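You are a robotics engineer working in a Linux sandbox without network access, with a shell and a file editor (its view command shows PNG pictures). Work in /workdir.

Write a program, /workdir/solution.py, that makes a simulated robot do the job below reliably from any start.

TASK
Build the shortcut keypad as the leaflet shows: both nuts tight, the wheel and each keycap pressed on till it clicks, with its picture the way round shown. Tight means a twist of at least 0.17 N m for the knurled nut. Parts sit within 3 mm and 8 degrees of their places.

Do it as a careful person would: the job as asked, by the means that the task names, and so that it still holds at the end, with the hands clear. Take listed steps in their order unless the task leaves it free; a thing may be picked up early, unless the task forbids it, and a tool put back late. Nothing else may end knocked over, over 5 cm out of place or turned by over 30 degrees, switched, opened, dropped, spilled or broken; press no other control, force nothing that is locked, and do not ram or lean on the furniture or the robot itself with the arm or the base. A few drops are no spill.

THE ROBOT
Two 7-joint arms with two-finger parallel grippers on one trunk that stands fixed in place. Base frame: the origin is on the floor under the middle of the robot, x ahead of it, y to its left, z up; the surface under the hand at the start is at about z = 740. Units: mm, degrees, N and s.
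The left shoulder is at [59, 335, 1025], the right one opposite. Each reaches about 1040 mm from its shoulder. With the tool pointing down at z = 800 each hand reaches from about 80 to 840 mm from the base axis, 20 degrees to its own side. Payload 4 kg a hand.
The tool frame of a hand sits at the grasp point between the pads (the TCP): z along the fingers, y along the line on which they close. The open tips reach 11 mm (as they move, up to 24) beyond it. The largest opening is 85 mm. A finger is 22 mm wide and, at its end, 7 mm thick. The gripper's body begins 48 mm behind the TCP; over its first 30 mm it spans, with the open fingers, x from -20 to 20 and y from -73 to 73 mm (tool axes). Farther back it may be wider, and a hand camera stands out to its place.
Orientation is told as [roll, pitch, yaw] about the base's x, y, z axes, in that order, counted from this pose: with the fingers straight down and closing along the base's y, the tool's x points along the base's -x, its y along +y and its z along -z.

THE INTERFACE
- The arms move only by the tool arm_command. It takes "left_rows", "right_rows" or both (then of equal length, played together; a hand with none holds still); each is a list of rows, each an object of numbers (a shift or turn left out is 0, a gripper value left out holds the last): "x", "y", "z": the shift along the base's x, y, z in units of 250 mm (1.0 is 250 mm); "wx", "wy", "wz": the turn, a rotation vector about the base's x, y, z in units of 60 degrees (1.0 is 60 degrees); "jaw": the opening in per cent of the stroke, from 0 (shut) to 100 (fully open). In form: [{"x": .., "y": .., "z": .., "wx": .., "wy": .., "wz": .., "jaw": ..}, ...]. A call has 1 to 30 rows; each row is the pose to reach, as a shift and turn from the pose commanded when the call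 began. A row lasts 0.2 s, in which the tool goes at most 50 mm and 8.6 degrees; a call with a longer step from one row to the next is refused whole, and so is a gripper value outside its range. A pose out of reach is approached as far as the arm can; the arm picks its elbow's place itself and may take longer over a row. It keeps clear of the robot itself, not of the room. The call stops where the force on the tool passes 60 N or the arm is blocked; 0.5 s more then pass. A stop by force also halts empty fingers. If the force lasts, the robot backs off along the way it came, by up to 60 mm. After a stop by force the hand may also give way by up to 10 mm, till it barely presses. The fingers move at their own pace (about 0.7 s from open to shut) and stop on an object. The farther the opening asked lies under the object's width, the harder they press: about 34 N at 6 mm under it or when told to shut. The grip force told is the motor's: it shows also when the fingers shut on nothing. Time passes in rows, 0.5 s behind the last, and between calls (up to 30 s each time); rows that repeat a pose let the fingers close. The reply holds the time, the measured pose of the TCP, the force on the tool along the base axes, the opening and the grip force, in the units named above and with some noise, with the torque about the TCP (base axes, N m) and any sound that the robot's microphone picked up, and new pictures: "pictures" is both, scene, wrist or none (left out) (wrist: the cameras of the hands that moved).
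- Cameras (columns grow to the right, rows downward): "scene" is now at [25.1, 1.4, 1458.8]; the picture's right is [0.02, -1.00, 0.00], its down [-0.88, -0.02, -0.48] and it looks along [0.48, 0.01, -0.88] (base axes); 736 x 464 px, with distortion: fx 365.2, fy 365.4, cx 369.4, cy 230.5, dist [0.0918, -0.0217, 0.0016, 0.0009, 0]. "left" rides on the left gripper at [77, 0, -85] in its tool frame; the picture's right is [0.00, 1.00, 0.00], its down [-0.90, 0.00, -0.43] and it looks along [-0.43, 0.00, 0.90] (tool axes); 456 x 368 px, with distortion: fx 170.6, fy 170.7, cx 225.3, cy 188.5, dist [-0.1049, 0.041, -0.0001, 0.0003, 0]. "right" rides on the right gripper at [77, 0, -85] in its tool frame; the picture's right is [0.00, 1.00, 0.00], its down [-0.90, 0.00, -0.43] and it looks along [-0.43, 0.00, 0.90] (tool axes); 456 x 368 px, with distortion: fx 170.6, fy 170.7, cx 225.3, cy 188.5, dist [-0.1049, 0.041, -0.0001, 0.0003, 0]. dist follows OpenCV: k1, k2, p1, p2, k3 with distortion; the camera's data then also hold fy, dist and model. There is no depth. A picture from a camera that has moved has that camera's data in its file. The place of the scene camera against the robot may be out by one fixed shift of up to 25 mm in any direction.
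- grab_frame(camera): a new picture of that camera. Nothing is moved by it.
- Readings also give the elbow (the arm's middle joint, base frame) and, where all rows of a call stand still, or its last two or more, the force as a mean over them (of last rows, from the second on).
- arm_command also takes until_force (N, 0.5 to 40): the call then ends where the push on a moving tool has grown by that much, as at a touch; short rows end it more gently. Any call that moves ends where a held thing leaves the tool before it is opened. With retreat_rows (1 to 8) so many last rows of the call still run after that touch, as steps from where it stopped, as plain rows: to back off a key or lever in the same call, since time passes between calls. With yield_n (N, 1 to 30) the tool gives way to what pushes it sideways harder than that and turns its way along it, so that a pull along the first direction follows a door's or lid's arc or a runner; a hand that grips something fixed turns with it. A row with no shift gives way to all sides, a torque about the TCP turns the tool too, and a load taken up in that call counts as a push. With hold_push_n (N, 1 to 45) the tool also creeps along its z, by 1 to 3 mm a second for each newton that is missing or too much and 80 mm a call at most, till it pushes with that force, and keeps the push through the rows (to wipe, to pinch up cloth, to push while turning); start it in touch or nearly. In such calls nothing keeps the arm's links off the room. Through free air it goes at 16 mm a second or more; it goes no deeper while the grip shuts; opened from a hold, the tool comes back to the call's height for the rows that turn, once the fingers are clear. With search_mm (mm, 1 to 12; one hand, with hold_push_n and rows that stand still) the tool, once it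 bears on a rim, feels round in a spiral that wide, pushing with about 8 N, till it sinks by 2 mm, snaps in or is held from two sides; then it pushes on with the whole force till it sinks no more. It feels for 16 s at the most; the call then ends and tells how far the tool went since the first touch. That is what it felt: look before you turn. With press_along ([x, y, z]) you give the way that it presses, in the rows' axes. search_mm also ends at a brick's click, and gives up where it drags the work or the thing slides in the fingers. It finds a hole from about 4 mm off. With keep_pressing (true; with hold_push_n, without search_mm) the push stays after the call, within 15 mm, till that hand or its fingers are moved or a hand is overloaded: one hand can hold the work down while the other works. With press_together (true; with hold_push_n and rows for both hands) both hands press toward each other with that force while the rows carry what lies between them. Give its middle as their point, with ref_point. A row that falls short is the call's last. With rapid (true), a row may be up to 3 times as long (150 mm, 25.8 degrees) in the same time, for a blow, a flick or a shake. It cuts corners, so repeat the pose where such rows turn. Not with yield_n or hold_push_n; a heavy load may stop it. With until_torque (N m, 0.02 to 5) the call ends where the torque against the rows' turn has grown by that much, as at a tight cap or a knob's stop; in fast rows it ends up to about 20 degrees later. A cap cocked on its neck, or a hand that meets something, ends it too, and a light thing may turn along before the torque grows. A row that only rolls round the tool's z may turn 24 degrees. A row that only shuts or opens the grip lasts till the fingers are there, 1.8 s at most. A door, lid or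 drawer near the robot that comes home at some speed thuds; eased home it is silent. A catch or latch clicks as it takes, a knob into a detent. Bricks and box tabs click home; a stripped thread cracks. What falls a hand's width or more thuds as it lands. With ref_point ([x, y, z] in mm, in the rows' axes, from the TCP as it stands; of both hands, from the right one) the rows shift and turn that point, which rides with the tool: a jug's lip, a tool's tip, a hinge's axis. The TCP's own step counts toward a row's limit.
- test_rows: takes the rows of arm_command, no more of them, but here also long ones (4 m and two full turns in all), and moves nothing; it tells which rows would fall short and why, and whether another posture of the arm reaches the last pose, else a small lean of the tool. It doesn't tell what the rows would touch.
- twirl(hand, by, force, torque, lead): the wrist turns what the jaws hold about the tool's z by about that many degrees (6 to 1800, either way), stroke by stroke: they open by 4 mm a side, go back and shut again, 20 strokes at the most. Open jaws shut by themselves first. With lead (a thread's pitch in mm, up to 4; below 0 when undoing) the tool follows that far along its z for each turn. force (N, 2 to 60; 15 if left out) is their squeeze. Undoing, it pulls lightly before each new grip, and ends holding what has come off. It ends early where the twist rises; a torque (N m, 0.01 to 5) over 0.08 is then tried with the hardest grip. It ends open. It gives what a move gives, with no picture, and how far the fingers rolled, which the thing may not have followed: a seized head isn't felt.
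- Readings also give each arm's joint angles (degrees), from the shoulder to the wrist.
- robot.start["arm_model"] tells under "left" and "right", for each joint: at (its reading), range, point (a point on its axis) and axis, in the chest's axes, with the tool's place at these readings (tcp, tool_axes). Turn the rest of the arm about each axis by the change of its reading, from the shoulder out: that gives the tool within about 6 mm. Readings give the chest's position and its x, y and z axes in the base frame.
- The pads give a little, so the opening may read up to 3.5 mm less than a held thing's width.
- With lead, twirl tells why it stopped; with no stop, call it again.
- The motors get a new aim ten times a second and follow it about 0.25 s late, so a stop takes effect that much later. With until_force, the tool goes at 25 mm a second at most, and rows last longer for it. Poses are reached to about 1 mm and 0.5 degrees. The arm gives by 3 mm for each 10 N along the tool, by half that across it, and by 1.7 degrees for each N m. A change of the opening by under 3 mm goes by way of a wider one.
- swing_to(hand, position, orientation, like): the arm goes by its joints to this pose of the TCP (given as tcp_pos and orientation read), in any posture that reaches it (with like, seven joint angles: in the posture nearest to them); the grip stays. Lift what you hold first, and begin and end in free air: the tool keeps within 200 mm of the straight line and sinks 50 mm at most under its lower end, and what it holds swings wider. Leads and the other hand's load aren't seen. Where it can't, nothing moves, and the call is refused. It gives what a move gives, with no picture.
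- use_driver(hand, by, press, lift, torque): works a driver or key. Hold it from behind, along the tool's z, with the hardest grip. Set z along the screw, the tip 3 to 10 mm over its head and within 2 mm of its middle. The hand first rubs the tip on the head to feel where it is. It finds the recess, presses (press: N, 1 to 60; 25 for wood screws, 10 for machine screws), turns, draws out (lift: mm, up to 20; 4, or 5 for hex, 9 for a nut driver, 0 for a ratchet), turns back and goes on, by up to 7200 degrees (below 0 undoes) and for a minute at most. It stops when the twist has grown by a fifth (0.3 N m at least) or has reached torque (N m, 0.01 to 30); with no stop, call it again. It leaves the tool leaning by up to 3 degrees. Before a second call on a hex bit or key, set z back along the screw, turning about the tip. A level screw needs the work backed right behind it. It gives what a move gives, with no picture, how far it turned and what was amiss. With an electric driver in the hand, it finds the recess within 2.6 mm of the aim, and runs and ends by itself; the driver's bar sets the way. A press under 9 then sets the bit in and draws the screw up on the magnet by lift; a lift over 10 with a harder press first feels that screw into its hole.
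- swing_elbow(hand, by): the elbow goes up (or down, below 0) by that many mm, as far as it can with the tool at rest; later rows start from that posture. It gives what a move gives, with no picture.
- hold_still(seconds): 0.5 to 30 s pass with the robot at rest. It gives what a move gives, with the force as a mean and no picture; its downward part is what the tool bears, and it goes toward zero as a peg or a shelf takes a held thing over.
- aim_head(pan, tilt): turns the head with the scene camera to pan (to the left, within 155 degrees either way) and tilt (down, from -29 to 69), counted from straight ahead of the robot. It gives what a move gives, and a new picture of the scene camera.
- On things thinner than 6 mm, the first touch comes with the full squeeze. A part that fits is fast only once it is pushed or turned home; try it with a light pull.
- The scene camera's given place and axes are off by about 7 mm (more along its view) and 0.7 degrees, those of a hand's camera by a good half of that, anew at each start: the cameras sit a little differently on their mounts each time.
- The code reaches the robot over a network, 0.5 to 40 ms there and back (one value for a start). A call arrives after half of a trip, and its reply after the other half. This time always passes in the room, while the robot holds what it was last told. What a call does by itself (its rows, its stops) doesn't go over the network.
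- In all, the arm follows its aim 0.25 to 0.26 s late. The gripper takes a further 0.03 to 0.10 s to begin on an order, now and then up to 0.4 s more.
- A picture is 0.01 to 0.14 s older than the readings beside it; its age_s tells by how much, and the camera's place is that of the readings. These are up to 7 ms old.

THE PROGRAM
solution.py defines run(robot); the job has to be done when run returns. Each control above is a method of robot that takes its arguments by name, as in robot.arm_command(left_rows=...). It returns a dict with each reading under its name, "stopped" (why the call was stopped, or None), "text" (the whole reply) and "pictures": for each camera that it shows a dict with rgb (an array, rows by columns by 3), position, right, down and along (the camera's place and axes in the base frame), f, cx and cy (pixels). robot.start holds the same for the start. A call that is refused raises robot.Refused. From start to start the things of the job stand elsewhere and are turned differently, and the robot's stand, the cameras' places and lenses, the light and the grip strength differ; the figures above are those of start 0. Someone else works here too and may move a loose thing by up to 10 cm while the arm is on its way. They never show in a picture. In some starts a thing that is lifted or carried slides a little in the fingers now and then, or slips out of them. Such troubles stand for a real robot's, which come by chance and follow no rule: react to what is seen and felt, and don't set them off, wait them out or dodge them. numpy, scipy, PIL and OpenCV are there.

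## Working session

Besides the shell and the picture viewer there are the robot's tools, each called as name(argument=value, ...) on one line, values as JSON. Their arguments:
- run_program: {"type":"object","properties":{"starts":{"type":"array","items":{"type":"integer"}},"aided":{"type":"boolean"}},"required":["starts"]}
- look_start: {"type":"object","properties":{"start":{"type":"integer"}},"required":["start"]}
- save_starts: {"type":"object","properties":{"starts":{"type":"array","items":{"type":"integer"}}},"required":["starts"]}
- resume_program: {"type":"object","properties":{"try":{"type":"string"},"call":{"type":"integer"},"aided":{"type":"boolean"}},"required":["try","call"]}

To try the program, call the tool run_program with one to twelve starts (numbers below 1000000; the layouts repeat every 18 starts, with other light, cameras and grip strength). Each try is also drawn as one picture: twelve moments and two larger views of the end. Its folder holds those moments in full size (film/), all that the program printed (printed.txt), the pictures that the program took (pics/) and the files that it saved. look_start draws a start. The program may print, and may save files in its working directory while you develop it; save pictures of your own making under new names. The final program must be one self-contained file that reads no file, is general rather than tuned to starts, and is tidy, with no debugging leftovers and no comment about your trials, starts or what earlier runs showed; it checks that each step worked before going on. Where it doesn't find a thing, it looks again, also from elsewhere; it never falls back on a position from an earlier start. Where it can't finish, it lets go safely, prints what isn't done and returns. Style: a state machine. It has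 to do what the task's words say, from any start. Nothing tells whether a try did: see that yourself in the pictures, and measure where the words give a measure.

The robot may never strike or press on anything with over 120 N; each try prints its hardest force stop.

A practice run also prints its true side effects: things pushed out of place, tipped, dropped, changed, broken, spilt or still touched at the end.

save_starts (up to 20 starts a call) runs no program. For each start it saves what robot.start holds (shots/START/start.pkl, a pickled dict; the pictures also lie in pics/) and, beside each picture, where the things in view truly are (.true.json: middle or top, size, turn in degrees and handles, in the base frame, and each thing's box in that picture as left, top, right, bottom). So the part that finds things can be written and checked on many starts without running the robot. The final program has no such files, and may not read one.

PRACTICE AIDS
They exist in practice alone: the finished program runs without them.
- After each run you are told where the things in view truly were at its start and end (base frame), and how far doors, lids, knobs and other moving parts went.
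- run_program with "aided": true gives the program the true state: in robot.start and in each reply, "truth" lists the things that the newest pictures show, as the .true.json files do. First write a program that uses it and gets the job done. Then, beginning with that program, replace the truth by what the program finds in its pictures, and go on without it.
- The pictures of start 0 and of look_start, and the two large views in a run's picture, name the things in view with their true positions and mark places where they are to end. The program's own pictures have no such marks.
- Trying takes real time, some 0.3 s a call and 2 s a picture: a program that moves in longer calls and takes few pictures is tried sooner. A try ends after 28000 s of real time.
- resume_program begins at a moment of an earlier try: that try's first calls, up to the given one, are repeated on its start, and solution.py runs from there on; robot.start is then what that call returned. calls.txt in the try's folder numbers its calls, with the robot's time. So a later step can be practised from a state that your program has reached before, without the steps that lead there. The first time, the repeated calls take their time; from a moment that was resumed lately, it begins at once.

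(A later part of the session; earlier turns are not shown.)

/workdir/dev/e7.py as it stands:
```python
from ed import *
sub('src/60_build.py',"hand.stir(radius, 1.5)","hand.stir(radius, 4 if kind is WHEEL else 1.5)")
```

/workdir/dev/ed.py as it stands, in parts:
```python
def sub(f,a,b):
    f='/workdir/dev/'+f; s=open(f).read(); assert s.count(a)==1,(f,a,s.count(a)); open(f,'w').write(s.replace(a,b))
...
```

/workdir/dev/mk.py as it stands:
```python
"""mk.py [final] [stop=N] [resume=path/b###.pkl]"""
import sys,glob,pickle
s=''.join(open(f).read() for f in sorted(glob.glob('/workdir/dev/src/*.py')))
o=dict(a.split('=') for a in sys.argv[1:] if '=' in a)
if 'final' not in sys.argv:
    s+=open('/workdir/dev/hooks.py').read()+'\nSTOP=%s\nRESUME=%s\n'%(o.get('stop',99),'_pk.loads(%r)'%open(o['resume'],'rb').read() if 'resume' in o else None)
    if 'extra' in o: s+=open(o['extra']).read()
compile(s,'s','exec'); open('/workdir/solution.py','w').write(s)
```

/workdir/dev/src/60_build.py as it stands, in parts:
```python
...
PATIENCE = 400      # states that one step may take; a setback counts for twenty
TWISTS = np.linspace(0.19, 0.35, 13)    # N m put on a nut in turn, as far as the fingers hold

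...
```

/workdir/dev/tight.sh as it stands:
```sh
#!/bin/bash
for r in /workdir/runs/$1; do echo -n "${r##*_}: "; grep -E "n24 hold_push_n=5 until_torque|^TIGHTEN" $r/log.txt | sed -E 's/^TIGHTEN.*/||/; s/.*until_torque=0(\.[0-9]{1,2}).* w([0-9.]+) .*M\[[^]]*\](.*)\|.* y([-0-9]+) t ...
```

run_program(starts=[139,155,114,118,120,148,150,156,153,144], aided=true)

```text
start 139: the program ran to its end; ended at 1080 s after 636 calls; force stops 0; side effects: none; picture: runs/064_start139/film.png
truly, at the start (base frame, mm): keypad case middle [434.0, 40.0, 761.0], turned 109.0 degrees; flat battery middle [317.0, 64.0, 746.0], turned -68.0 degrees; switch board middle [415.0, 252.0, 751.0], turned 94.0 degrees; key plate middle [542.0, 281.0, 744.0], turned -96.0 degrees; knurled nut middle [605.0, 29.0, 748.0], turned 75.0 degrees; knurled nut middle [556.0, 62.0, 748.0], turned 118.0 degrees; red keycap middle [557.0, -30.0, 746.0], turned 162.0 degrees; green keycap middle [335.0, -138.0, 746.0], turned 77.0 degrees; yellow keycap middle [388.0, -230.0, 746.0], turned -23.0 degrees; blue keycap middle [608.0, -239.0, 746.0], turned -146.0 degrees; white keycap middle [437.0, -350.0, 746.0], turned -36.0 degrees; black keycap middle [403.0, -114.0, 746.0], turned 151.0 degrees; orange keycap middle [448.0, -259.0, 746.0], turned 156.0 degrees; purple keycap middle [280.0, -201.0, 746.0], turned 47.0 degrees; keypad wheel middle [652.0, -181.0, 748.0], turned 72.0 degrees; keypad leaflet middle [743.0, 81.0, 873.0], turned -88.0 degrees
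truly, at the end (base frame, mm): keypad case middle [434.0, 39.0, 761.0], turned 108.0 degrees; switch board middle [434.0, 39.0, 770.0], turned 108.0 degrees; key plate middle [434.0, 39.0, 765.0], turned 108.0 degrees; knurled nut middle [460.0, -39.0, 777.0], turned 162.0 degrees; knurled nut middle [408.0, 118.0, 777.0], turned 174.0 degrees; red keycap middle [557.0, -30.0, 746.0], turned 162.0 degrees; green keycap middle [335.0, -138.0, 746.0], turned 77.0 degrees; yellow keycap middle [388.0, -230.0, 746.0], turned -23.0 degrees; blue keycap middle [608.0, -239.0, 746.0], turned -146.0 degrees; white keycap middle [437.0, -350.0, 746.0], turned -36.0 degrees; black keycap middle [403.0, -114.0, 746.0], turned 151.0 degrees; orange keycap middle [448.0, -259.0, 746.0], turned 156.0 degrees; purple keycap middle [280.0, -201.0, 746.0], turned 47.0 degrees; keypad wheel middle [652.0, -181.0, 748.0], turned 72.0 degrees; putty eraser middle [398.0, -560.0, 749.0], turned -98.0 degrees; pastels middle [498.0, -550.0, 750.0], turned -84.0 degrees
setback: the fingers met something on their way to the plate
not done: red keycap, green keycap, white keycap, black keycap, yellow keycap, orange keycap, blue keycap, purple keycap, wheel

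start 155: the program ran to its end; ended at 1047 s after 617 calls; force stops 0; side effects: none; picture: runs/064_start155/film.png
truly, at the start (base frame, mm): keypad case middle [536.0, 66.0, 761.0], turned -109.0 degrees; flat battery middle [357.0, 246.0, 746.0], turned 28.0 degrees; switch board middle [514.0, 310.0, 751.0], turned -96.0 degrees; key plate middle [657.0, 293.0, 744.0], turned -90.0 degrees; knurled nut middle [672.0, 31.0, 748.0], turned -69.0 degrees; knurled nut middle [679.0, 102.0, 748.0], turned -22.0 degrees; red keycap middle [570.0, -171.0, 746.0], turned -114.0 degrees; green keycap middle [577.0, -242.0, 746.0], turned 123.0 degrees; yellow keycap middle [329.0, 154.0, 746.0], turned 16.0 degrees; blue keycap middle [637.0, 132.0, 746.0], turned -152.0 degrees; white keycap middle [420.0, 191.0, 746.0], turned 66.0 degrees; black keycap middle [710.0, -247.0, 746.0], turned -77.0 degrees; orange keycap middle [430.0, 83.0, 746.0], turned -41.0 degrees; purple keycap middle [617.0, -201.0, 746.0], turned 105.0 degrees; keypad wheel middle [418.0, -20.0, 748.0], turned -58.0 degrees; keypad leaflet middle [843.0, 187.0, 873.0], turned -100.0 degrees
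truly, at the end (base frame, mm): keypad case middle [536.0, 66.0, 761.0], turned -110.0 degrees; switch board middle [537.0, 66.0, 770.0], turned -110.0 degrees; key plate middle [537.0, 66.0, 765.0], turned -110.0 degrees; knurled nut middle [508.0, -12.0, 777.0], turned -109.0 degrees; knurled nut middle [565.0, 144.0, 777.0], turned -32.0 degrees; red keycap middle [570.0, -171.0, 746.0], turned -114.0 degrees; green keycap middle [577.0, -242.0, 746.0], turned 123.0 degrees; yellow keycap middle [329.0, 154.0, 746.0], turned 16.0 degrees; blue keycap middle [637.0, 132.0, 746.0], turned -152.0 degrees; white keycap middle [420.0, 191.0, 746.0], turned 66.0 degrees; black keycap middle [710.0, -247.0, 746.0], turned -77.0 degrees; orange keycap middle [430.0, 83.0, 746.0], turned -41.0 degrees; purple keycap middle [617.0, -201.0, 746.0], turned 105.0 degrees; keypad wheel middle [418.0, -20.0, 748.0], turned -58.0 degrees; putty eraser middle [498.0, -510.0, 749.0], turned -98.0 degrees; pastels middle [598.0, -500.0, 750.0], turned -84.0 degrees
SWING 2
not done: red keycap, green keycap, white keycap, black keycap, yellow keycap, orange keycap, blue keycap, purple keycap, wheel

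start 114: the program ran to its end; ended at 1113 s after 647 calls; force stops 0; side effects: none; picture: runs/064_start114/film.png
truly, at the start (base frame, mm): keypad case middle [632.0, -215.0, 761.0], turned -108.0 degrees; flat battery middle [510.0, 116.0, 746.0], turned 137.0 degrees; switch board middle [438.0, 311.0, 751.0], turned 93.0 degrees; key plate middle [547.0, 276.0, 744.0], turned -87.0 degrees; knurled nut middle [390.0, 56.0, 748.0], turned 148.0 degrees; knurled nut middle [288.0, 105.0, 748.0], turned 179.0 degrees; red keycap middle [442.0, 0.0, 746.0], turned -31.0 degrees; green keycap middle [335.0, -97.0, 746.0], turned -19.0 degrees; yellow keycap middle [512.0, 55.0, 746.0], turned 170.0 degrees; blue keycap middle [512.0, -120.0, 746.0], turned -112.0 degrees; white keycap middle [283.0, 29.0, 746.0], turned 116.0 degrees; black keycap middle [334.0, 31.0, 746.0], turned -173.0 degrees; orange keycap middle [495.0, -193.0, 746.0], turned -111.0 degrees; purple keycap middle [423.0, -183.0, 746.0], turned -2.0 degrees; keypad wheel middle [571.0, 116.0, 748.0], turned -167.0 degrees; putty eraser middle [448.0, -460.0, 749.0], turned -98.0 degrees
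truly, at the end (base frame, mm): keypad case middle [486.0, -53.0, 761.0], turned -150.0 degrees; switch board middle [486.0, -52.0, 770.0], turned 30.0 degrees; key plate middle [486.0, -53.0, 765.0], turned 30.0 degrees; knurled nut middle [559.0, -12.0, 777.0], turned 131.0 degrees; knurled nut middle [414.0, -94.0, 777.0], turned 159.0 degrees; red keycap middle [442.0, 0.0, 746.0], turned -31.0 degrees; green keycap middle [335.0, -97.0, 746.0], turned -19.0 degrees; yellow keycap middle [512.0, 55.0, 746.0], turned 170.0 degrees; blue keycap middle [512.0, -120.0, 746.0], turned -112.0 degrees; white keycap middle [283.0, 29.0, 746.0], turned 116.0 degrees; black keycap middle [334.0, 31.0, 746.0], turned -173.0 degrees; orange keycap middle [495.0, -193.0, 746.0], turned -111.0 degrees; purple keycap middle [423.0, -183.0, 746.0], turned -2.0 degrees; keypad wheel middle [571.0, 116.0, 748.0], turned -167.0 degrees; putty eraser middle [448.0, -460.0, 749.0], turned -98.0 degrees; pastels middle [548.0, -450.0, 750.0], turned -84.0 degrees
setback: the fingers did not close on the battery
not done: red keycap, green keycap, white keycap, black keycap, yellow keycap, orange keycap, blue keycap, purple keycap, wheel

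start 118: the program ran to its end; ended at 1128 s after 652 calls; force stops 0; side effects: none; picture: runs/064_start118/film.png
truly, at the start (base frame, mm): keypad case middle [467.0, 4.0, 761.0], turned -93.0 degrees; flat battery middle [350.0, 25.0, 746.0], turned -156.0 degrees; switch board middle [471.0, 241.0, 751.0], turned 91.0 degrees; key plate middle [596.0, 134.0, 744.0], turned 73.0 degrees; knurled nut middle [464.0, -154.0, 748.0], turned -160.0 degrees; knurled nut middle [585.0, -8.0, 748.0], turned 152.0 degrees; red keycap middle [547.0, -86.0, 746.0], turned 176.0 degrees; green keycap middle [435.0, -408.0, 746.0], turned -60.0 degrees; yellow keycap middle [536.0, -320.0, 746.0], turned -94.0 degrees; blue keycap middle [606.0, -325.0, 746.0], turned -42.0 degrees; white keycap middle [503.0, -232.0, 746.0], turned 52.0 degrees; black keycap middle [653.0, -58.0, 746.0], turned 26.0 degrees; orange keycap middle [354.0, -117.0, 746.0], turned 119.0 degrees; purple keycap middle [336.0, -38.0, 746.0], turned 179.0 degrees; keypad wheel middle [362.0, -157.0, 748.0], turned 87.0 degrees; keypad leaflet middle [799.0, -105.0, 873.0], turned -86.0 degrees
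truly, at the end (base frame, mm): keypad case middle [467.0, 4.0, 761.0], turned -93.0 degrees; switch board middle [467.0, 5.0, 770.0], turned 87.0 degrees; key plate middle [466.0, 5.0, 765.0], turned 87.0 degrees; knurled nut middle [471.0, 87.0, 777.0], turned 89.0 degrees; knurled nut middle [463.0, -79.0, 777.0], turned -156.0 degrees; red keycap middle [547.0, -86.0, 746.0], turned 176.0 degrees; green keycap middle [435.0, -408.0, 746.0], turned -60.0 degrees; yellow keycap middle [536.0, -320.0, 746.0], turned -94.0 degrees; blue keycap middle [606.0, -325.0, 746.0], turned -42.0 degrees; white keycap middle [503.0, -232.0, 746.0], turned 52.0 degrees; black keycap middle [653.0, -58.0, 746.0], turned 26.0 degrees; orange keycap middle [354.0, -117.0, 746.0], turned 119.0 degrees; purple keycap middle [336.0, -38.0, 746.0], turned 179.0 degrees; keypad wheel middle [362.0, -157.0, 748.0], turned 87.0 degrees; putty eraser middle [448.0, -610.0, 749.0], turned -98.0 degrees; lid middle [700.0, 570.0, 908.0], turned -95.0 degrees
setback: the part slipped out of the fingers
setback: the fingers did not close on the nut
not done: red keycap, green keycap, white keycap, black keycap, yellow keycap, orange keycap, blue keycap, purple keycap, wheel

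start 120: the program ran to its end; ended at 1036 s after 604 calls; force stops 0; side effects: none; picture: runs/064_start120/film.png
truly, at the start (base frame, mm): keypad case middle [344.0, 26.0, 761.0], turned -87.0 degrees; flat battery middle [354.0, 261.0, 746.0], turned 159.0 degrees; switch board middle [440.0, 150.0, 751.0], turned -93.0 degrees; key plate middle [585.0, 251.0, 744.0], turned -86.0 degrees; knurled nut middle [361.0, 180.0, 748.0], turned 168.0 degrees; knurled nut middle [447.0, -65.0, 748.0], turned 159.0 degrees; red keycap middle [583.0, -261.0, 746.0], turned 163.0 degrees; green keycap middle [518.0, -154.0, 746.0], turned 106.0 degrees; yellow keycap middle [594.0, -213.0, 746.0], turned 130.0 degrees; blue keycap middle [424.0, -190.0, 746.0], turned 135.0 degrees; white keycap middle [526.0, -74.0, 746.0], turned -57.0 degrees; black keycap middle [680.0, -266.0, 746.0], turned -161.0 degrees; orange keycap middle [550.0, -193.0, 746.0], turned 121.0 degrees; purple keycap middle [499.0, -18.0, 746.0], turned -123.0 degrees; keypad wheel middle [473.0, -388.0, 748.0], turned -19.0 degrees; keypad leaflet middle [803.0, 51.0, 873.0], turned -84.0 degrees
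truly, at the end (base frame, mm): keypad case middle [344.0, 28.0, 761.0], turned -86.0 degrees; switch board middle [344.0, 28.0, 770.0], turned -86.0 degrees; key plate middle [344.0, 29.0, 765.0], turned -86.0 degrees; knurled nut middle [349.0, -55.0, 777.0], turned 61.0 degrees; knurled nut middle [338.0, 111.0, 777.0], turned 115.0 degrees; red keycap middle [583.0, -261.0, 746.0], turned 163.0 degrees; green keycap middle [518.0, -154.0, 746.0], turned 106.0 degrees; yellow keycap middle [594.0, -213.0, 746.0], turned 130.0 degrees; blue keycap middle [424.0, -190.0, 746.0], turned 135.0 degrees; white keycap middle [526.0, -74.0, 746.0], turned -57.0 degrees; black keycap middle [680.0, -266.0, 746.0], turned -161.0 degrees; orange keycap middle [550.0, -193.0, 746.0], turned 121.0 degrees; purple keycap middle [499.0, -18.0, 746.0], turned -123.0 degrees; keypad wheel middle [473.0, -388.0, 748.0], turned -19.0 degrees; putty eraser middle [448.0, -610.0, 749.0], turned -98.0 degrees; lid middle [700.0, 570.0, 908.0], turned -95.0 degrees
not done: red keycap, green keycap, white keycap, black keycap, yellow keycap, orange keycap, blue keycap, purple keycap, wheel

start 148: the program ran to its end; ended at 1284 s after 759 calls; force stops 0; side effects: none; picture: runs/064_start148/film.png
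truly, at the start (base frame, mm): keypad case middle [508.0, -63.0, 761.0], turned 153.0 degrees; flat battery middle [338.0, -31.0, 746.0], turned 50.0 degrees; switch board middle [289.0, 129.0, 751.0], turned 89.0 degrees; key plate middle [459.0, 164.0, 744.0], turned -84.0 degrees; knurled nut middle [263.0, 283.0, 748.0], turned 54.0 degrees; knurled nut middle [359.0, 167.0, 748.0], turned 55.0 degrees; red keycap middle [506.0, -273.0, 746.0], turned 99.0 degrees; green keycap middle [444.0, -220.0, 746.0], turned -142.0 degrees; yellow keycap middle [381.0, 58.0, 746.0], turned 81.0 degrees; blue keycap middle [318.0, -265.0, 746.0], turned 115.0 degrees; white keycap middle [581.0, -240.0, 746.0], turned 82.0 degrees; black keycap middle [510.0, -370.0, 746.0], turned 120.0 degrees; orange keycap middle [558.0, 36.0, 746.0], turned -139.0 degrees; purple keycap middle [543.0, -411.0, 746.0], turned -51.0 degrees; keypad wheel middle [366.0, -135.0, 748.0], turned 85.0 degrees; keypad leaflet middle [758.0, -76.0, 873.0], turned -89.0 degrees
truly, at the end (base frame, mm): keypad case middle [509.0, -65.0, 761.0], turned 154.0 degrees; switch board middle [510.0, -66.0, 770.0], turned 154.0 degrees; key plate middle [510.0, -65.0, 765.0], turned 154.0 degrees; knurled nut middle [584.0, -102.0, 777.0], turned -101.0 degrees; knurled nut middle [435.0, -29.0, 777.0], turned 158.0 degrees; red keycap middle [506.0, -273.0, 746.0], turned 99.0 degrees; green keycap middle [444.0, -220.0, 746.0], turned -142.0 degrees; yellow keycap middle [381.0, 58.0, 746.0], turned 81.0 degrees; blue keycap middle [318.0, -265.0, 746.0], turned 115.0 degrees; white keycap middle [581.0, -240.0, 746.0], turned 82.0 degrees; black keycap middle [510.0, -370.0, 746.0], turned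 120.0 degrees; orange keycap middle [558.0, 36.0, 746.0], turned -139.0 degrees; purple keycap middle [543.0, -411.0, 746.0], turned -51.0 degrees; keypad wheel middle [361.0, -146.0, 748.0], turned 64.0 degrees; lid middle [650.0, 570.0, 908.0], turned -95.0 degrees; putty eraser middle [398.0, -610.0, 749.0], turned -98.0 degrees
setback: the part slipped out of the fingers
setback: the part slipped out of the fingers
setback: the part slipped out of the fingers
setback: the part slipped out of the fingers
setback: the part slipped out of the fingers
not done: red keycap, green keycap, white keycap, black keycap, yellow keycap, orange keycap, blue keycap, purple keycap, wheel

start 150: the program ran to its end; ended at 1018 s after 625 calls; force stops 0; side effects: none; picture: runs/064_start150/film.png
truly, at the start (base frame, mm): keypad case middle [632.0, -215.0, 761.0], turned -108.0 degrees; flat battery middle [510.0, 116.0, 746.0], turned 137.0 degrees; switch board middle [438.0, 311.0, 751.0], turned 93.0 degrees; key plate middle [547.0, 276.0, 744.0], turned -87.0 degrees; knurled nut middle [390.0, 56.0, 748.0], turned 148.0 degrees; knurled nut middle [288.0, 105.0, 748.0], turned 179.0 degrees; red keycap middle [442.0, 0.0, 746.0], turned -31.0 degrees; green keycap middle [335.0, -97.0, 746.0], turned -19.0 degrees; yellow keycap middle [512.0, 55.0, 746.0], turned 170.0 degrees; blue keycap middle [512.0, -120.0, 746.0], turned -112.0 degrees; white keycap middle [283.0, 29.0, 746.0], turned 116.0 degrees; black keycap middle [334.0, 31.0, 746.0], turned -173.0 degrees; orange keycap middle [495.0, -193.0, 746.0], turned -111.0 degrees; purple keycap middle [423.0, -183.0, 746.0], turned -2.0 degrees; keypad wheel middle [571.0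, 116.0, 748.0], turned -167.0 degrees; keypad leaflet middle [785.0, 146.0, 873.0], turned -90.0 degrees
truly, at the end (base frame, mm): keypad case middle [485.0, -69.0, 761.0], turned -152.0 degrees; switch board middle [485.0, -69.0, 770.0], turned 28.0 degrees; key plate middle [485.0, -69.0, 765.0], turned 28.0 degrees; knurled nut middle [412.0, -108.0, 777.0], turned 123.0 degrees; knurled nut middle [558.0, -30.0, 777.0], turned 164.0 degrees; red keycap middle [442.0, 0.0, 746.0], turned -31.0 degrees; green keycap middle [335.0, -97.0, 746.0], turned -19.0 degrees; yellow keycap middle [512.0, 55.0, 746.0], turned 170.0 degrees; blue keycap middle [512.0, -120.0, 746.0], turned -112.0 degrees; white keycap middle [283.0, 29.0, 746.0], turned 116.0 degrees; black keycap middle [334.0, 31.0, 746.0], turned -173.0 degrees; orange keycap middle [495.0, -193.0, 746.0], turned -111.0 degrees; purple keycap middle [423.0, -183.0, 746.0], turned -2.0 degrees; keypad wheel middle [571.0, 116.0, 748.0], turned -167.0 degrees; putty eraser middle [448.0, -460.0, 749.0], turned -98.0 degrees; pastels middle [548.0, -450.0, 750.0], turned -84.0 degrees
not done: red keycap, green keycap, white keycap, black keycap, yellow keycap, orange keycap, blue keycap, purple keycap, wheel

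start 156: the program ran to its end; ended at 975 s after 602 calls; force stops 0; side effects: none; picture: runs/064_start156/film.png
truly, at the start (base frame, mm): keypad case middle [344.0, 26.0, 761.0], turned -87.0 degrees; flat battery middle [354.0, 261.0, 746.0], turned 159.0 degrees; switch board middle [440.0, 150.0, 751.0], turned -93.0 degrees; key plate middle [585.0, 251.0, 744.0], turned -86.0 degrees; knurled nut middle [361.0, 180.0, 748.0], turned 168.0 degrees; knurled nut middle [447.0, -65.0, 748.0], turned 159.0 degrees; red keycap middle [583.0, -261.0, 746.0], turned 163.0 degrees; green keycap middle [518.0, -154.0, 746.0], turned 106.0 degrees; yellow keycap middle [594.0, -213.0, 746.0], turned 130.0 degrees; blue keycap middle [424.0, -190.0, 746.0], turned 135.0 degrees; white keycap middle [526.0, -74.0, 746.0], turned -57.0 degrees; black keycap middle [680.0, -266.0, 746.0], turned -161.0 degrees; orange keycap middle [550.0, -193.0, 746.0], turned 121.0 degrees; purple keycap middle [499.0, -18.0, 746.0], turned -123.0 degrees; keypad wheel middle [473.0, -388.0, 748.0], turned -19.0 degrees; keypad leaflet middle [803.0, 51.0, 873.0], turned -84.0 degrees
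truly, at the end (base frame, mm): keypad case middle [344.0, 25.0, 761.0], turned -88.0 degrees; switch board middle [344.0, 25.0, 770.0], turned -88.0 degrees; key plate middle [345.0, 25.0, 765.0], turned -88.0 degrees; knurled nut middle [347.0, -58.0, 777.0], turned 84.0 degrees; knurled nut middle [341.0, 108.0, 777.0], turned 108.0 degrees; red keycap middle [583.0, -261.0, 746.0], turned 163.0 degrees; green keycap middle [518.0, -154.0, 746.0], turned 106.0 degrees; yellow keycap middle [594.0, -213.0, 746.0], turned 130.0 degrees; blue keycap middle [424.0, -190.0, 746.0], turned 135.0 degrees; white keycap middle [526.0, -74.0, 746.0], turned -57.0 degrees; black keycap middle [680.0, -266.0, 746.0], turned -161.0 degrees; orange keycap middle [550.0, -193.0, 746.0], turned 121.0 degrees; purple keycap middle [499.0, -18.0, 746.0], turned -123.0 degrees; keypad wheel middle [473.0, -388.0, 748.0], turned -19.0 degrees; putty eraser middle [448.0, -610.0, 749.0], turned -98.0 degrees; lid middle [700.0, 570.0, 908.0], turned -95.0 degrees
not done: red keycap, green keycap, white keycap, black keycap, yellow keycap, orange keycap, blue keycap, purple keycap, wheel

start 153: the program ran to its end; ended at 947 s after 610 calls; force stops 0; side effects: none; picture: runs/064_start153/film.png
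truly, at the start (base frame, mm): keypad case middle [486.0, 80.0, 761.0], turned 46.0 degrees; flat battery middle [271.0, 112.0, 746.0], turned 85.0 degrees; switch board middle [412.0, 285.0, 751.0], turned -99.0 degrees; key plate middle [562.0, 312.0, 744.0], turned -89.0 degrees; knurled nut middle [708.0, 309.0, 748.0], turned 5.0 degrees; knurled nut middle [326.0, 292.0, 748.0], turned -117.0 degrees; red keycap middle [429.0, -79.0, 746.0], turned 70.0 degrees; green keycap middle [497.0, -44.0, 746.0], turned 60.0 degrees; yellow keycap middle [359.0, -140.0, 746.0], turned -159.0 degrees; blue keycap middle [383.0, -84.0, 746.0], turned -108.0 degrees; white keycap middle [641.0, -210.0, 746.0], turned 126.0 degrees; black keycap middle [303.0, -97.0, 746.0], turned -83.0 degrees; orange keycap middle [350.0, -270.0, 746.0], turned 11.0 degrees; purple keycap middle [505.0, -117.0, 746.0], turned -180.0 degrees; keypad wheel middle [451.0, -249.0, 748.0], turned 29.0 degrees; pastels middle [498.0, -500.0, 750.0], turned -84.0 degrees
truly, at the end (base frame, mm): keypad case middle [484.0, 82.0, 761.0], turned 38.0 degrees; switch board middle [484.0, 81.0, 770.0], turned -142.0 degrees; key plate middle [484.0, 81.0, 765.0], turned -142.0 degrees; knurled nut middle [550.0, 133.0, 777.0], turned 116.0 degrees; knurled nut middle [418.0, 31.0, 777.0], turned 133.0 degrees; red keycap middle [429.0, -79.0, 746.0], turned 70.0 degrees; green keycap middle [497.0, -44.0, 746.0], turned 60.0 degrees; yellow keycap middle [359.0, -140.0, 746.0], turned -159.0 degrees; blue keycap middle [383.0, -84.0, 746.0], turned -108.0 degrees; white keycap middle [641.0, -210.0, 746.0], turned 126.0 degrees; black keycap middle [303.0, -97.0, 746.0], turned -83.0 degrees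; orange keycap middle [350.0, -270.0, 746.0], turned 11.0 degrees; purple keycap middle [505.0, -117.0, 746.0], turned -180.0 degrees; keypad wheel middle [451.0, -249.0, 748.0], turned 29.0 degrees; putty eraser middle [398.0, -510.0, 749.0], turned -98.0 degrees; pastels middle [498.0, -500.0, 750.0], turned -84.0 degrees
not done: red keycap, green keycap, white keycap, black keycap, yellow keycap, orange keycap, blue keycap, purple keycap, wheel

start 144: the program ran to its end; ended at 938 s after 592 calls; force stops 0; side effects: none; picture: runs/064_start144/film.png
truly, at the start (base frame, mm): keypad case middle [500.0, -83.0, 761.0], turned -4.0 degrees; flat battery middle [496.0, 166.0, 746.0], turned 110.0 degrees; switch board middle [566.0, 137.0, 751.0], turned -89.0 degrees; key plate middle [669.0, 203.0, 744.0], turned 92.0 degrees; knurled nut middle [474.0, 60.0, 748.0], turned -157.0 degrees; knurled nut middle [508.0, -169.0, 748.0], turned -50.0 degrees; red keycap middle [606.0, -236.0, 746.0], turned 51.0 degrees; green keycap middle [359.0, -98.0, 746.0], turned -152.0 degrees; yellow keycap middle [351.0, -209.0, 746.0], turned -79.0 degrees; blue keycap middle [651.0, 5.0, 746.0], turned -149.0 degrees; white keycap middle [423.0, 63.0, 746.0], turned 81.0 degrees; black keycap middle [543.0, -9.0, 746.0], turned -55.0 degrees; orange keycap middle [432.0, -239.0, 746.0], turned 169.0 degrees; purple keycap middle [396.0, -298.0, 746.0], turned -163.0 degrees; keypad wheel middle [369.0, 81.0, 748.0], turned 106.0 degrees; putty eraser middle [498.0, -610.0, 749.0], turned -98.0 degrees
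truly, at the end (base frame, mm): keypad case middle [503.0, -68.0, 761.0], turned -19.0 degrees; switch board middle [502.0, -68.0, 770.0], turned 162.0 degrees; key plate middle [502.0, -68.0, 765.0], turned 162.0 degrees; knurled nut middle [581.0, -94.0, 777.0], turned -49.0 degrees; knurled nut middle [424.0, -41.0, 777.0], turned 5.0 degrees; red keycap middle [606.0, -236.0, 746.0], turned 51.0 degrees; green keycap middle [359.0, -98.0, 746.0], turned -152.0 degrees; yellow keycap middle [351.0, -209.0, 746.0], turned -79.0 degrees; blue keycap middle [651.0, 5.0, 746.0], turned -149.0 degrees; white keycap middle [423.0, 63.0, 746.0], turned 81.0 degrees; black keycap middle [543.0, -9.0, 746.0], turned -55.0 degrees; orange keycap middle [432.0, -239.0, 746.0], turned 169.0 degrees; purple keycap middle [396.0, -298.0, 746.0], turned -163.0 degrees; keypad wheel middle [369.0, 81.0, 748.0], turned 106.0 degrees; putty eraser middle [498.0, -610.0, 749.0], turned -98.0 degrees; pastels middle [598.0, -600.0, 750.0], turned -84.0 degrees
not done: red keycap, green keycap, white keycap, black keycap, yellow keycap, orange keycap, blue keycap, purple keycap, wheel
```

```bash
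cd /workdir; (cd dev; python3 mk.py final); python3 dev/tq.py 064; grep -l crack runs/064*/log.txt; for s in 144 153 155; do echo $s; grep "n30 hold_push_n=6" runs/064_start$s/log.txt | sed -E 's/.*until_torque=0(\.[0-9]{1,2})[0-9]* -> ([-0-9.]+) ([-0-9.]+) ([0-9.]+) .*M\[[^]]*\](.*)\|.* y([-0-9]+) tilt.*/\1:\6:z\4:\5/; s/:[^:]*hand\):.*/T/; s/: *$/-/' | tr '\n' ' '; echo; grep -E "^(CHECK|START_NUT) done=[345]" runs/064_start$s/log.txt | grep -o "keypad(.*)" | tr '\n' ' '; echo; done; grep -B2 "^SETBACK" runs/064_start148/log.txt | cut -c1-200
```

```text
free 0.047 slope 0.0071 rms 0.026
155/nut4 g20 past seat 33 T=0.279 
155/nut3 g21 past seat 30 T=0.261 
139/nut3 g22 past seat 34 T=0.286 
139/nut4 g22 past seat 35 T=0.295 
118/nut3 g22 past seat 34 T=0.289 
118/nut4 g22 past seat 32 T=0.274 
114/nut4 g23 past seat 32 T=0.272 
114/nut3 g23 past seat 37 T=0.308 
120/nut4 g25 past seat 32 T=0.274 
120/nut3 g25 past seat 32 T=0.273 
148/nut3 g27 past seat 44 T=0.356 
148/nut4 g27 past seat 33 T=0.281 
150/nut4 g29 past seat 34 T=0.291 
150/nut3 g30 past seat 36 T=0.303 
156/nut3 g33 past seat 33 T=0.284 
156/nut4 g34 past seat 37 T=0.308 
144/nut3 g42 past seat 36 T=0.303 
144/nut4 g42 past seat 38 T=0.316 
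153/nut3 g43 past seat 34 T=0.287 
153/nut4 g43 past seat 36 T=0.300 
144
.19:-27:z62.7T .20:-28:z63.2T .21:-33:z62.1T .22:-34:z63.0T .24:-35:z61.8T .25:-36:z62.7T .27:-37:z62.7T .28:-41:z63.2T .29:-42:z62.5T .31:-44:z62.2T .33:-46:z62.3T .33:-49:z62.6T .35:-59:z61.8- .23:12:z61.5T .22:11:z61.2T .23:10:z61.8T .23:10:z61.4T .24:8:z62.8T .25:3:z59.8T .28:-1:z60.2T .29:-2:z60.8T .36:-3:z61.0T .37:-4:z60.3T .35:-4:z61.5T .33:-4:z61.9T .35:-9:z60.2- 
keypad(498.7 -83.3 0.0 y176.8) keypad(498.8 -83.3 0.0 y176.8) keypad(502.6 -64.7 0.0 y163.2) keypad(502.8 -64.6 0.0 y163.2) keypad(501.8 -67.9 0.0 y161.5) 
153
.19:130:z61.4T .24:126:z61.7T .21:125:z61.8T .25:121:z62.0T .24:120:z62.0T .25:118:z60.6T .28:117:z60.8T .29:116:z61.5T .29:115:z60.7T .32:114:z61.8T .32:109:z59.7- .34:109:z62.3T .35:104:z61.2T .19:147:z61.5T .20:146:z61.7T .21:144:z61.6T .24:143:z61.8T .24:141:z60.8T .27:140:z61.3T .30:139:z61.1T .29:138:z60.8T .29:136:z62.1T .31:136:z61.1T .32:134:z60.3T .37:132:z60.4T .38:125:z60.2- 
keypad(486.6 78.5 0.0 y-134.2) keypad(486.6 78.4 0.0 y-134.2) keypad(481.8 84.6 0.0 y-139.8) keypad(481.8 84.4 0.0 y-139.9) keypad(484.0 80.9 0.0 y-142.2) 
155
.19:-23:z56.9T .21:-26:z56.6T .25:-31:z56.0T .26:-33:z54.7- .25:-34:z57.1T .26:-36:z54.7- .27:-38:z55.4- .28:-39:z53.6- .29:-40:z53.9- .34:-42:z53.6- .32:-43:z53.1- .33:-44:z54.7- .35:-45:z54.8- .21:-107:z56.3T .21:-108:z55.8T .24:-109:z56.5T .24:-110:z56.6T .24:-111:z57.4T .25:-113:z54.4- .27:-115:z54.4T .29:-116:z54.7- .32:-118:z53.7- .34:-119:z55.2- .32:-120:z54.2- .33:-123:z53.1- .35:-124:z53.9- 
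keypad(536.7 66.6 0.0 y-109.8) keypad(536.5 66.8 0.0 y-109.8) keypad(536.3 66.7 0.0 y-110.1) keypad(536.4 66.8 0.0 y-110.2) keypad(536.5 66.0 0.0 y-110.4) 
    #70 t124 l n4 -> 289.2 125.4 53.7 y89.2 w48.0 F[0.0, 0.1, -0.5] M[-0.02, -0.03, 0.02]   | board [ -0.2   4.6 -13.7] y89 tilt0 g27
    #71 t127 l n25 -> 306.6 -86.0 54.9 y71.7 w0.0 F[0.1, 0.5, 0.5] M[-0.03, -0.02, 0.02] w 11 (left hand): the held thing left the too  | wheel [ 59.4 -49.  -46.9] y85 tilt0 g20
SETBACK the part slipped out of the fingers
--
    #84 t154 l n4 -> 300.4 -10.7 50.9 y75.3 w47.9 F[0.4, 0.2, -1.0] M[0.07, 0.0, -0.01]   | board [  0.6   4.7 -12.9] y75 tilt0 g26
    #85 t158 l n18 -> 378.7 -94.5 52.5 y150.3 w0.1 F[0.6, 1.2, 0.2] M[-0.04, 0.05, 0.04] w 16 (left hand): the held thing left the too  | board [-20.7  10.5 -41.5] y148 tilt0 g21
SETBACK the part slipped out of the fingers
--
GRASP done=1 #97 t184 board right turn=180/0/-23 part(358.0 -84.2 0.0 y148.0) keypad(507.8 -63.3 0.0 y153.2) cpu0.0
    #98 t185 r n4 -> 342.7 -73.9 48.9 y-31.9 w40.6 F[0.5, 0.5, 0.1] M[-0.01, 0.0, 0.0]   
SETBACK the part slipped out of the fingers
--
    #185 t325 r n4 -> 360.6 -5.2 57.9 y-30.3 w22.7 F[-0.3, -0.3, 0.2] M[-0.02, 0.02, -0.05]   | nut [ -1.6   1.2 -20.9] y53 tilt1 g27
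    #186 t327 r n30 -> 300.3 -100.3 58.1 y-36.3 w0.0 F[-0.1, 0.8, 0.7] M[0.03, -0.02, -0.01] w 7 (right hand): the held thing left the too  | wheel [ 60.7 -45.7 -50.1] y64 tilt0 g21
SETBACK the part slipped out of the fingers
--
    #202 t354 r n4 -> 350.1 -20.2 55.0 y-36.1 w22.7 F[-0.4, 0.7, 0.7] M[0.03, 0.0, -0.01]   | nut [ -0.1   0.2 -19. ] y43 tilt1 g27
    #203 t356 r n26 -> 356.3 -63.8 55.7 y-110.1 w0.1 F[0.3, 0.4, -0.1] M[0.01, 0.0, 0.0]  12 (right hand): the held thing left the too  | nut [-14.3  31.8 -47.7] y46 tilt180 g20
SETBACK the part slipped out of the fingers
```

```bash
cd /workdir/dev; cat > e_.py <<'EOF'
from ed import *
f='src/60_build.py'
sub(f,'''TWISTS = np.linspace(0.19, 0.35, 13)    # N m put on a nut in turn, as far as the fingers hold''',
'''
# The N m that are put on a nut in turn, as far as the fingers hold; more would drag the case round.
TWISTS = (0.19, 0.2, 0.22, 0.24, 0.26, 0.28) + (0.3,) * 7''')
EOF
python3 e_.py; python3 mk.py final; awk 'length>100' ../solution.py; grep -n -B3 -A3 "^TWISTS" ../solution.py; grep -n -A19 "def tighten" ../solution.py; cp ../solution.py solution_final_065.py
```

```text
1152-PATIENCE = 400      # states that one step may take; a setback counts for twenty
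1153-
1154-# The N m that are put on a nut in turn, as far as the fingers hold; more would drag the case round.
1155:TWISTS = (0.19, 0.2, 0.22, 0.24, 0.26, 0.28) + (0.3,) * 7
1156-
1157-
1158-class Build:
1618:    def tighten(self):
1619-        """Turns the nut slowly until it bears one twist after another, each on other knurls.
1620-
1621-        A stroke ends on a peak of the twist, so the steps go well beyond what counts as tight."""
1622-        hand, tight = self.hand, False
1623-        for count, twist in enumerate(TWISTS):
1624-            self.regrip_nut(5 * (count % 5))
1625-            preload = []
1626-            for _ in range(3):
1627-                hand.stay(hold_push_n=6)
1628-                preload.append(hand.twist)
1629-            hand.roll(-30, 1, hold_push_n=6, until_torque=float(twist - min(np.mean(preload), 0)))
1630-            tight |= "torque" in hand.stopped
1631-        self.let_go()
1632-        self.patience -= 20
1633-        return self.feel_nut if tight else self.run_down
1634-
1635-    def feel_nut(self):
1636-        """Feels for the nut's top. One that has jammed above its seat is eased back."""
1637-        hand = self.hand
```

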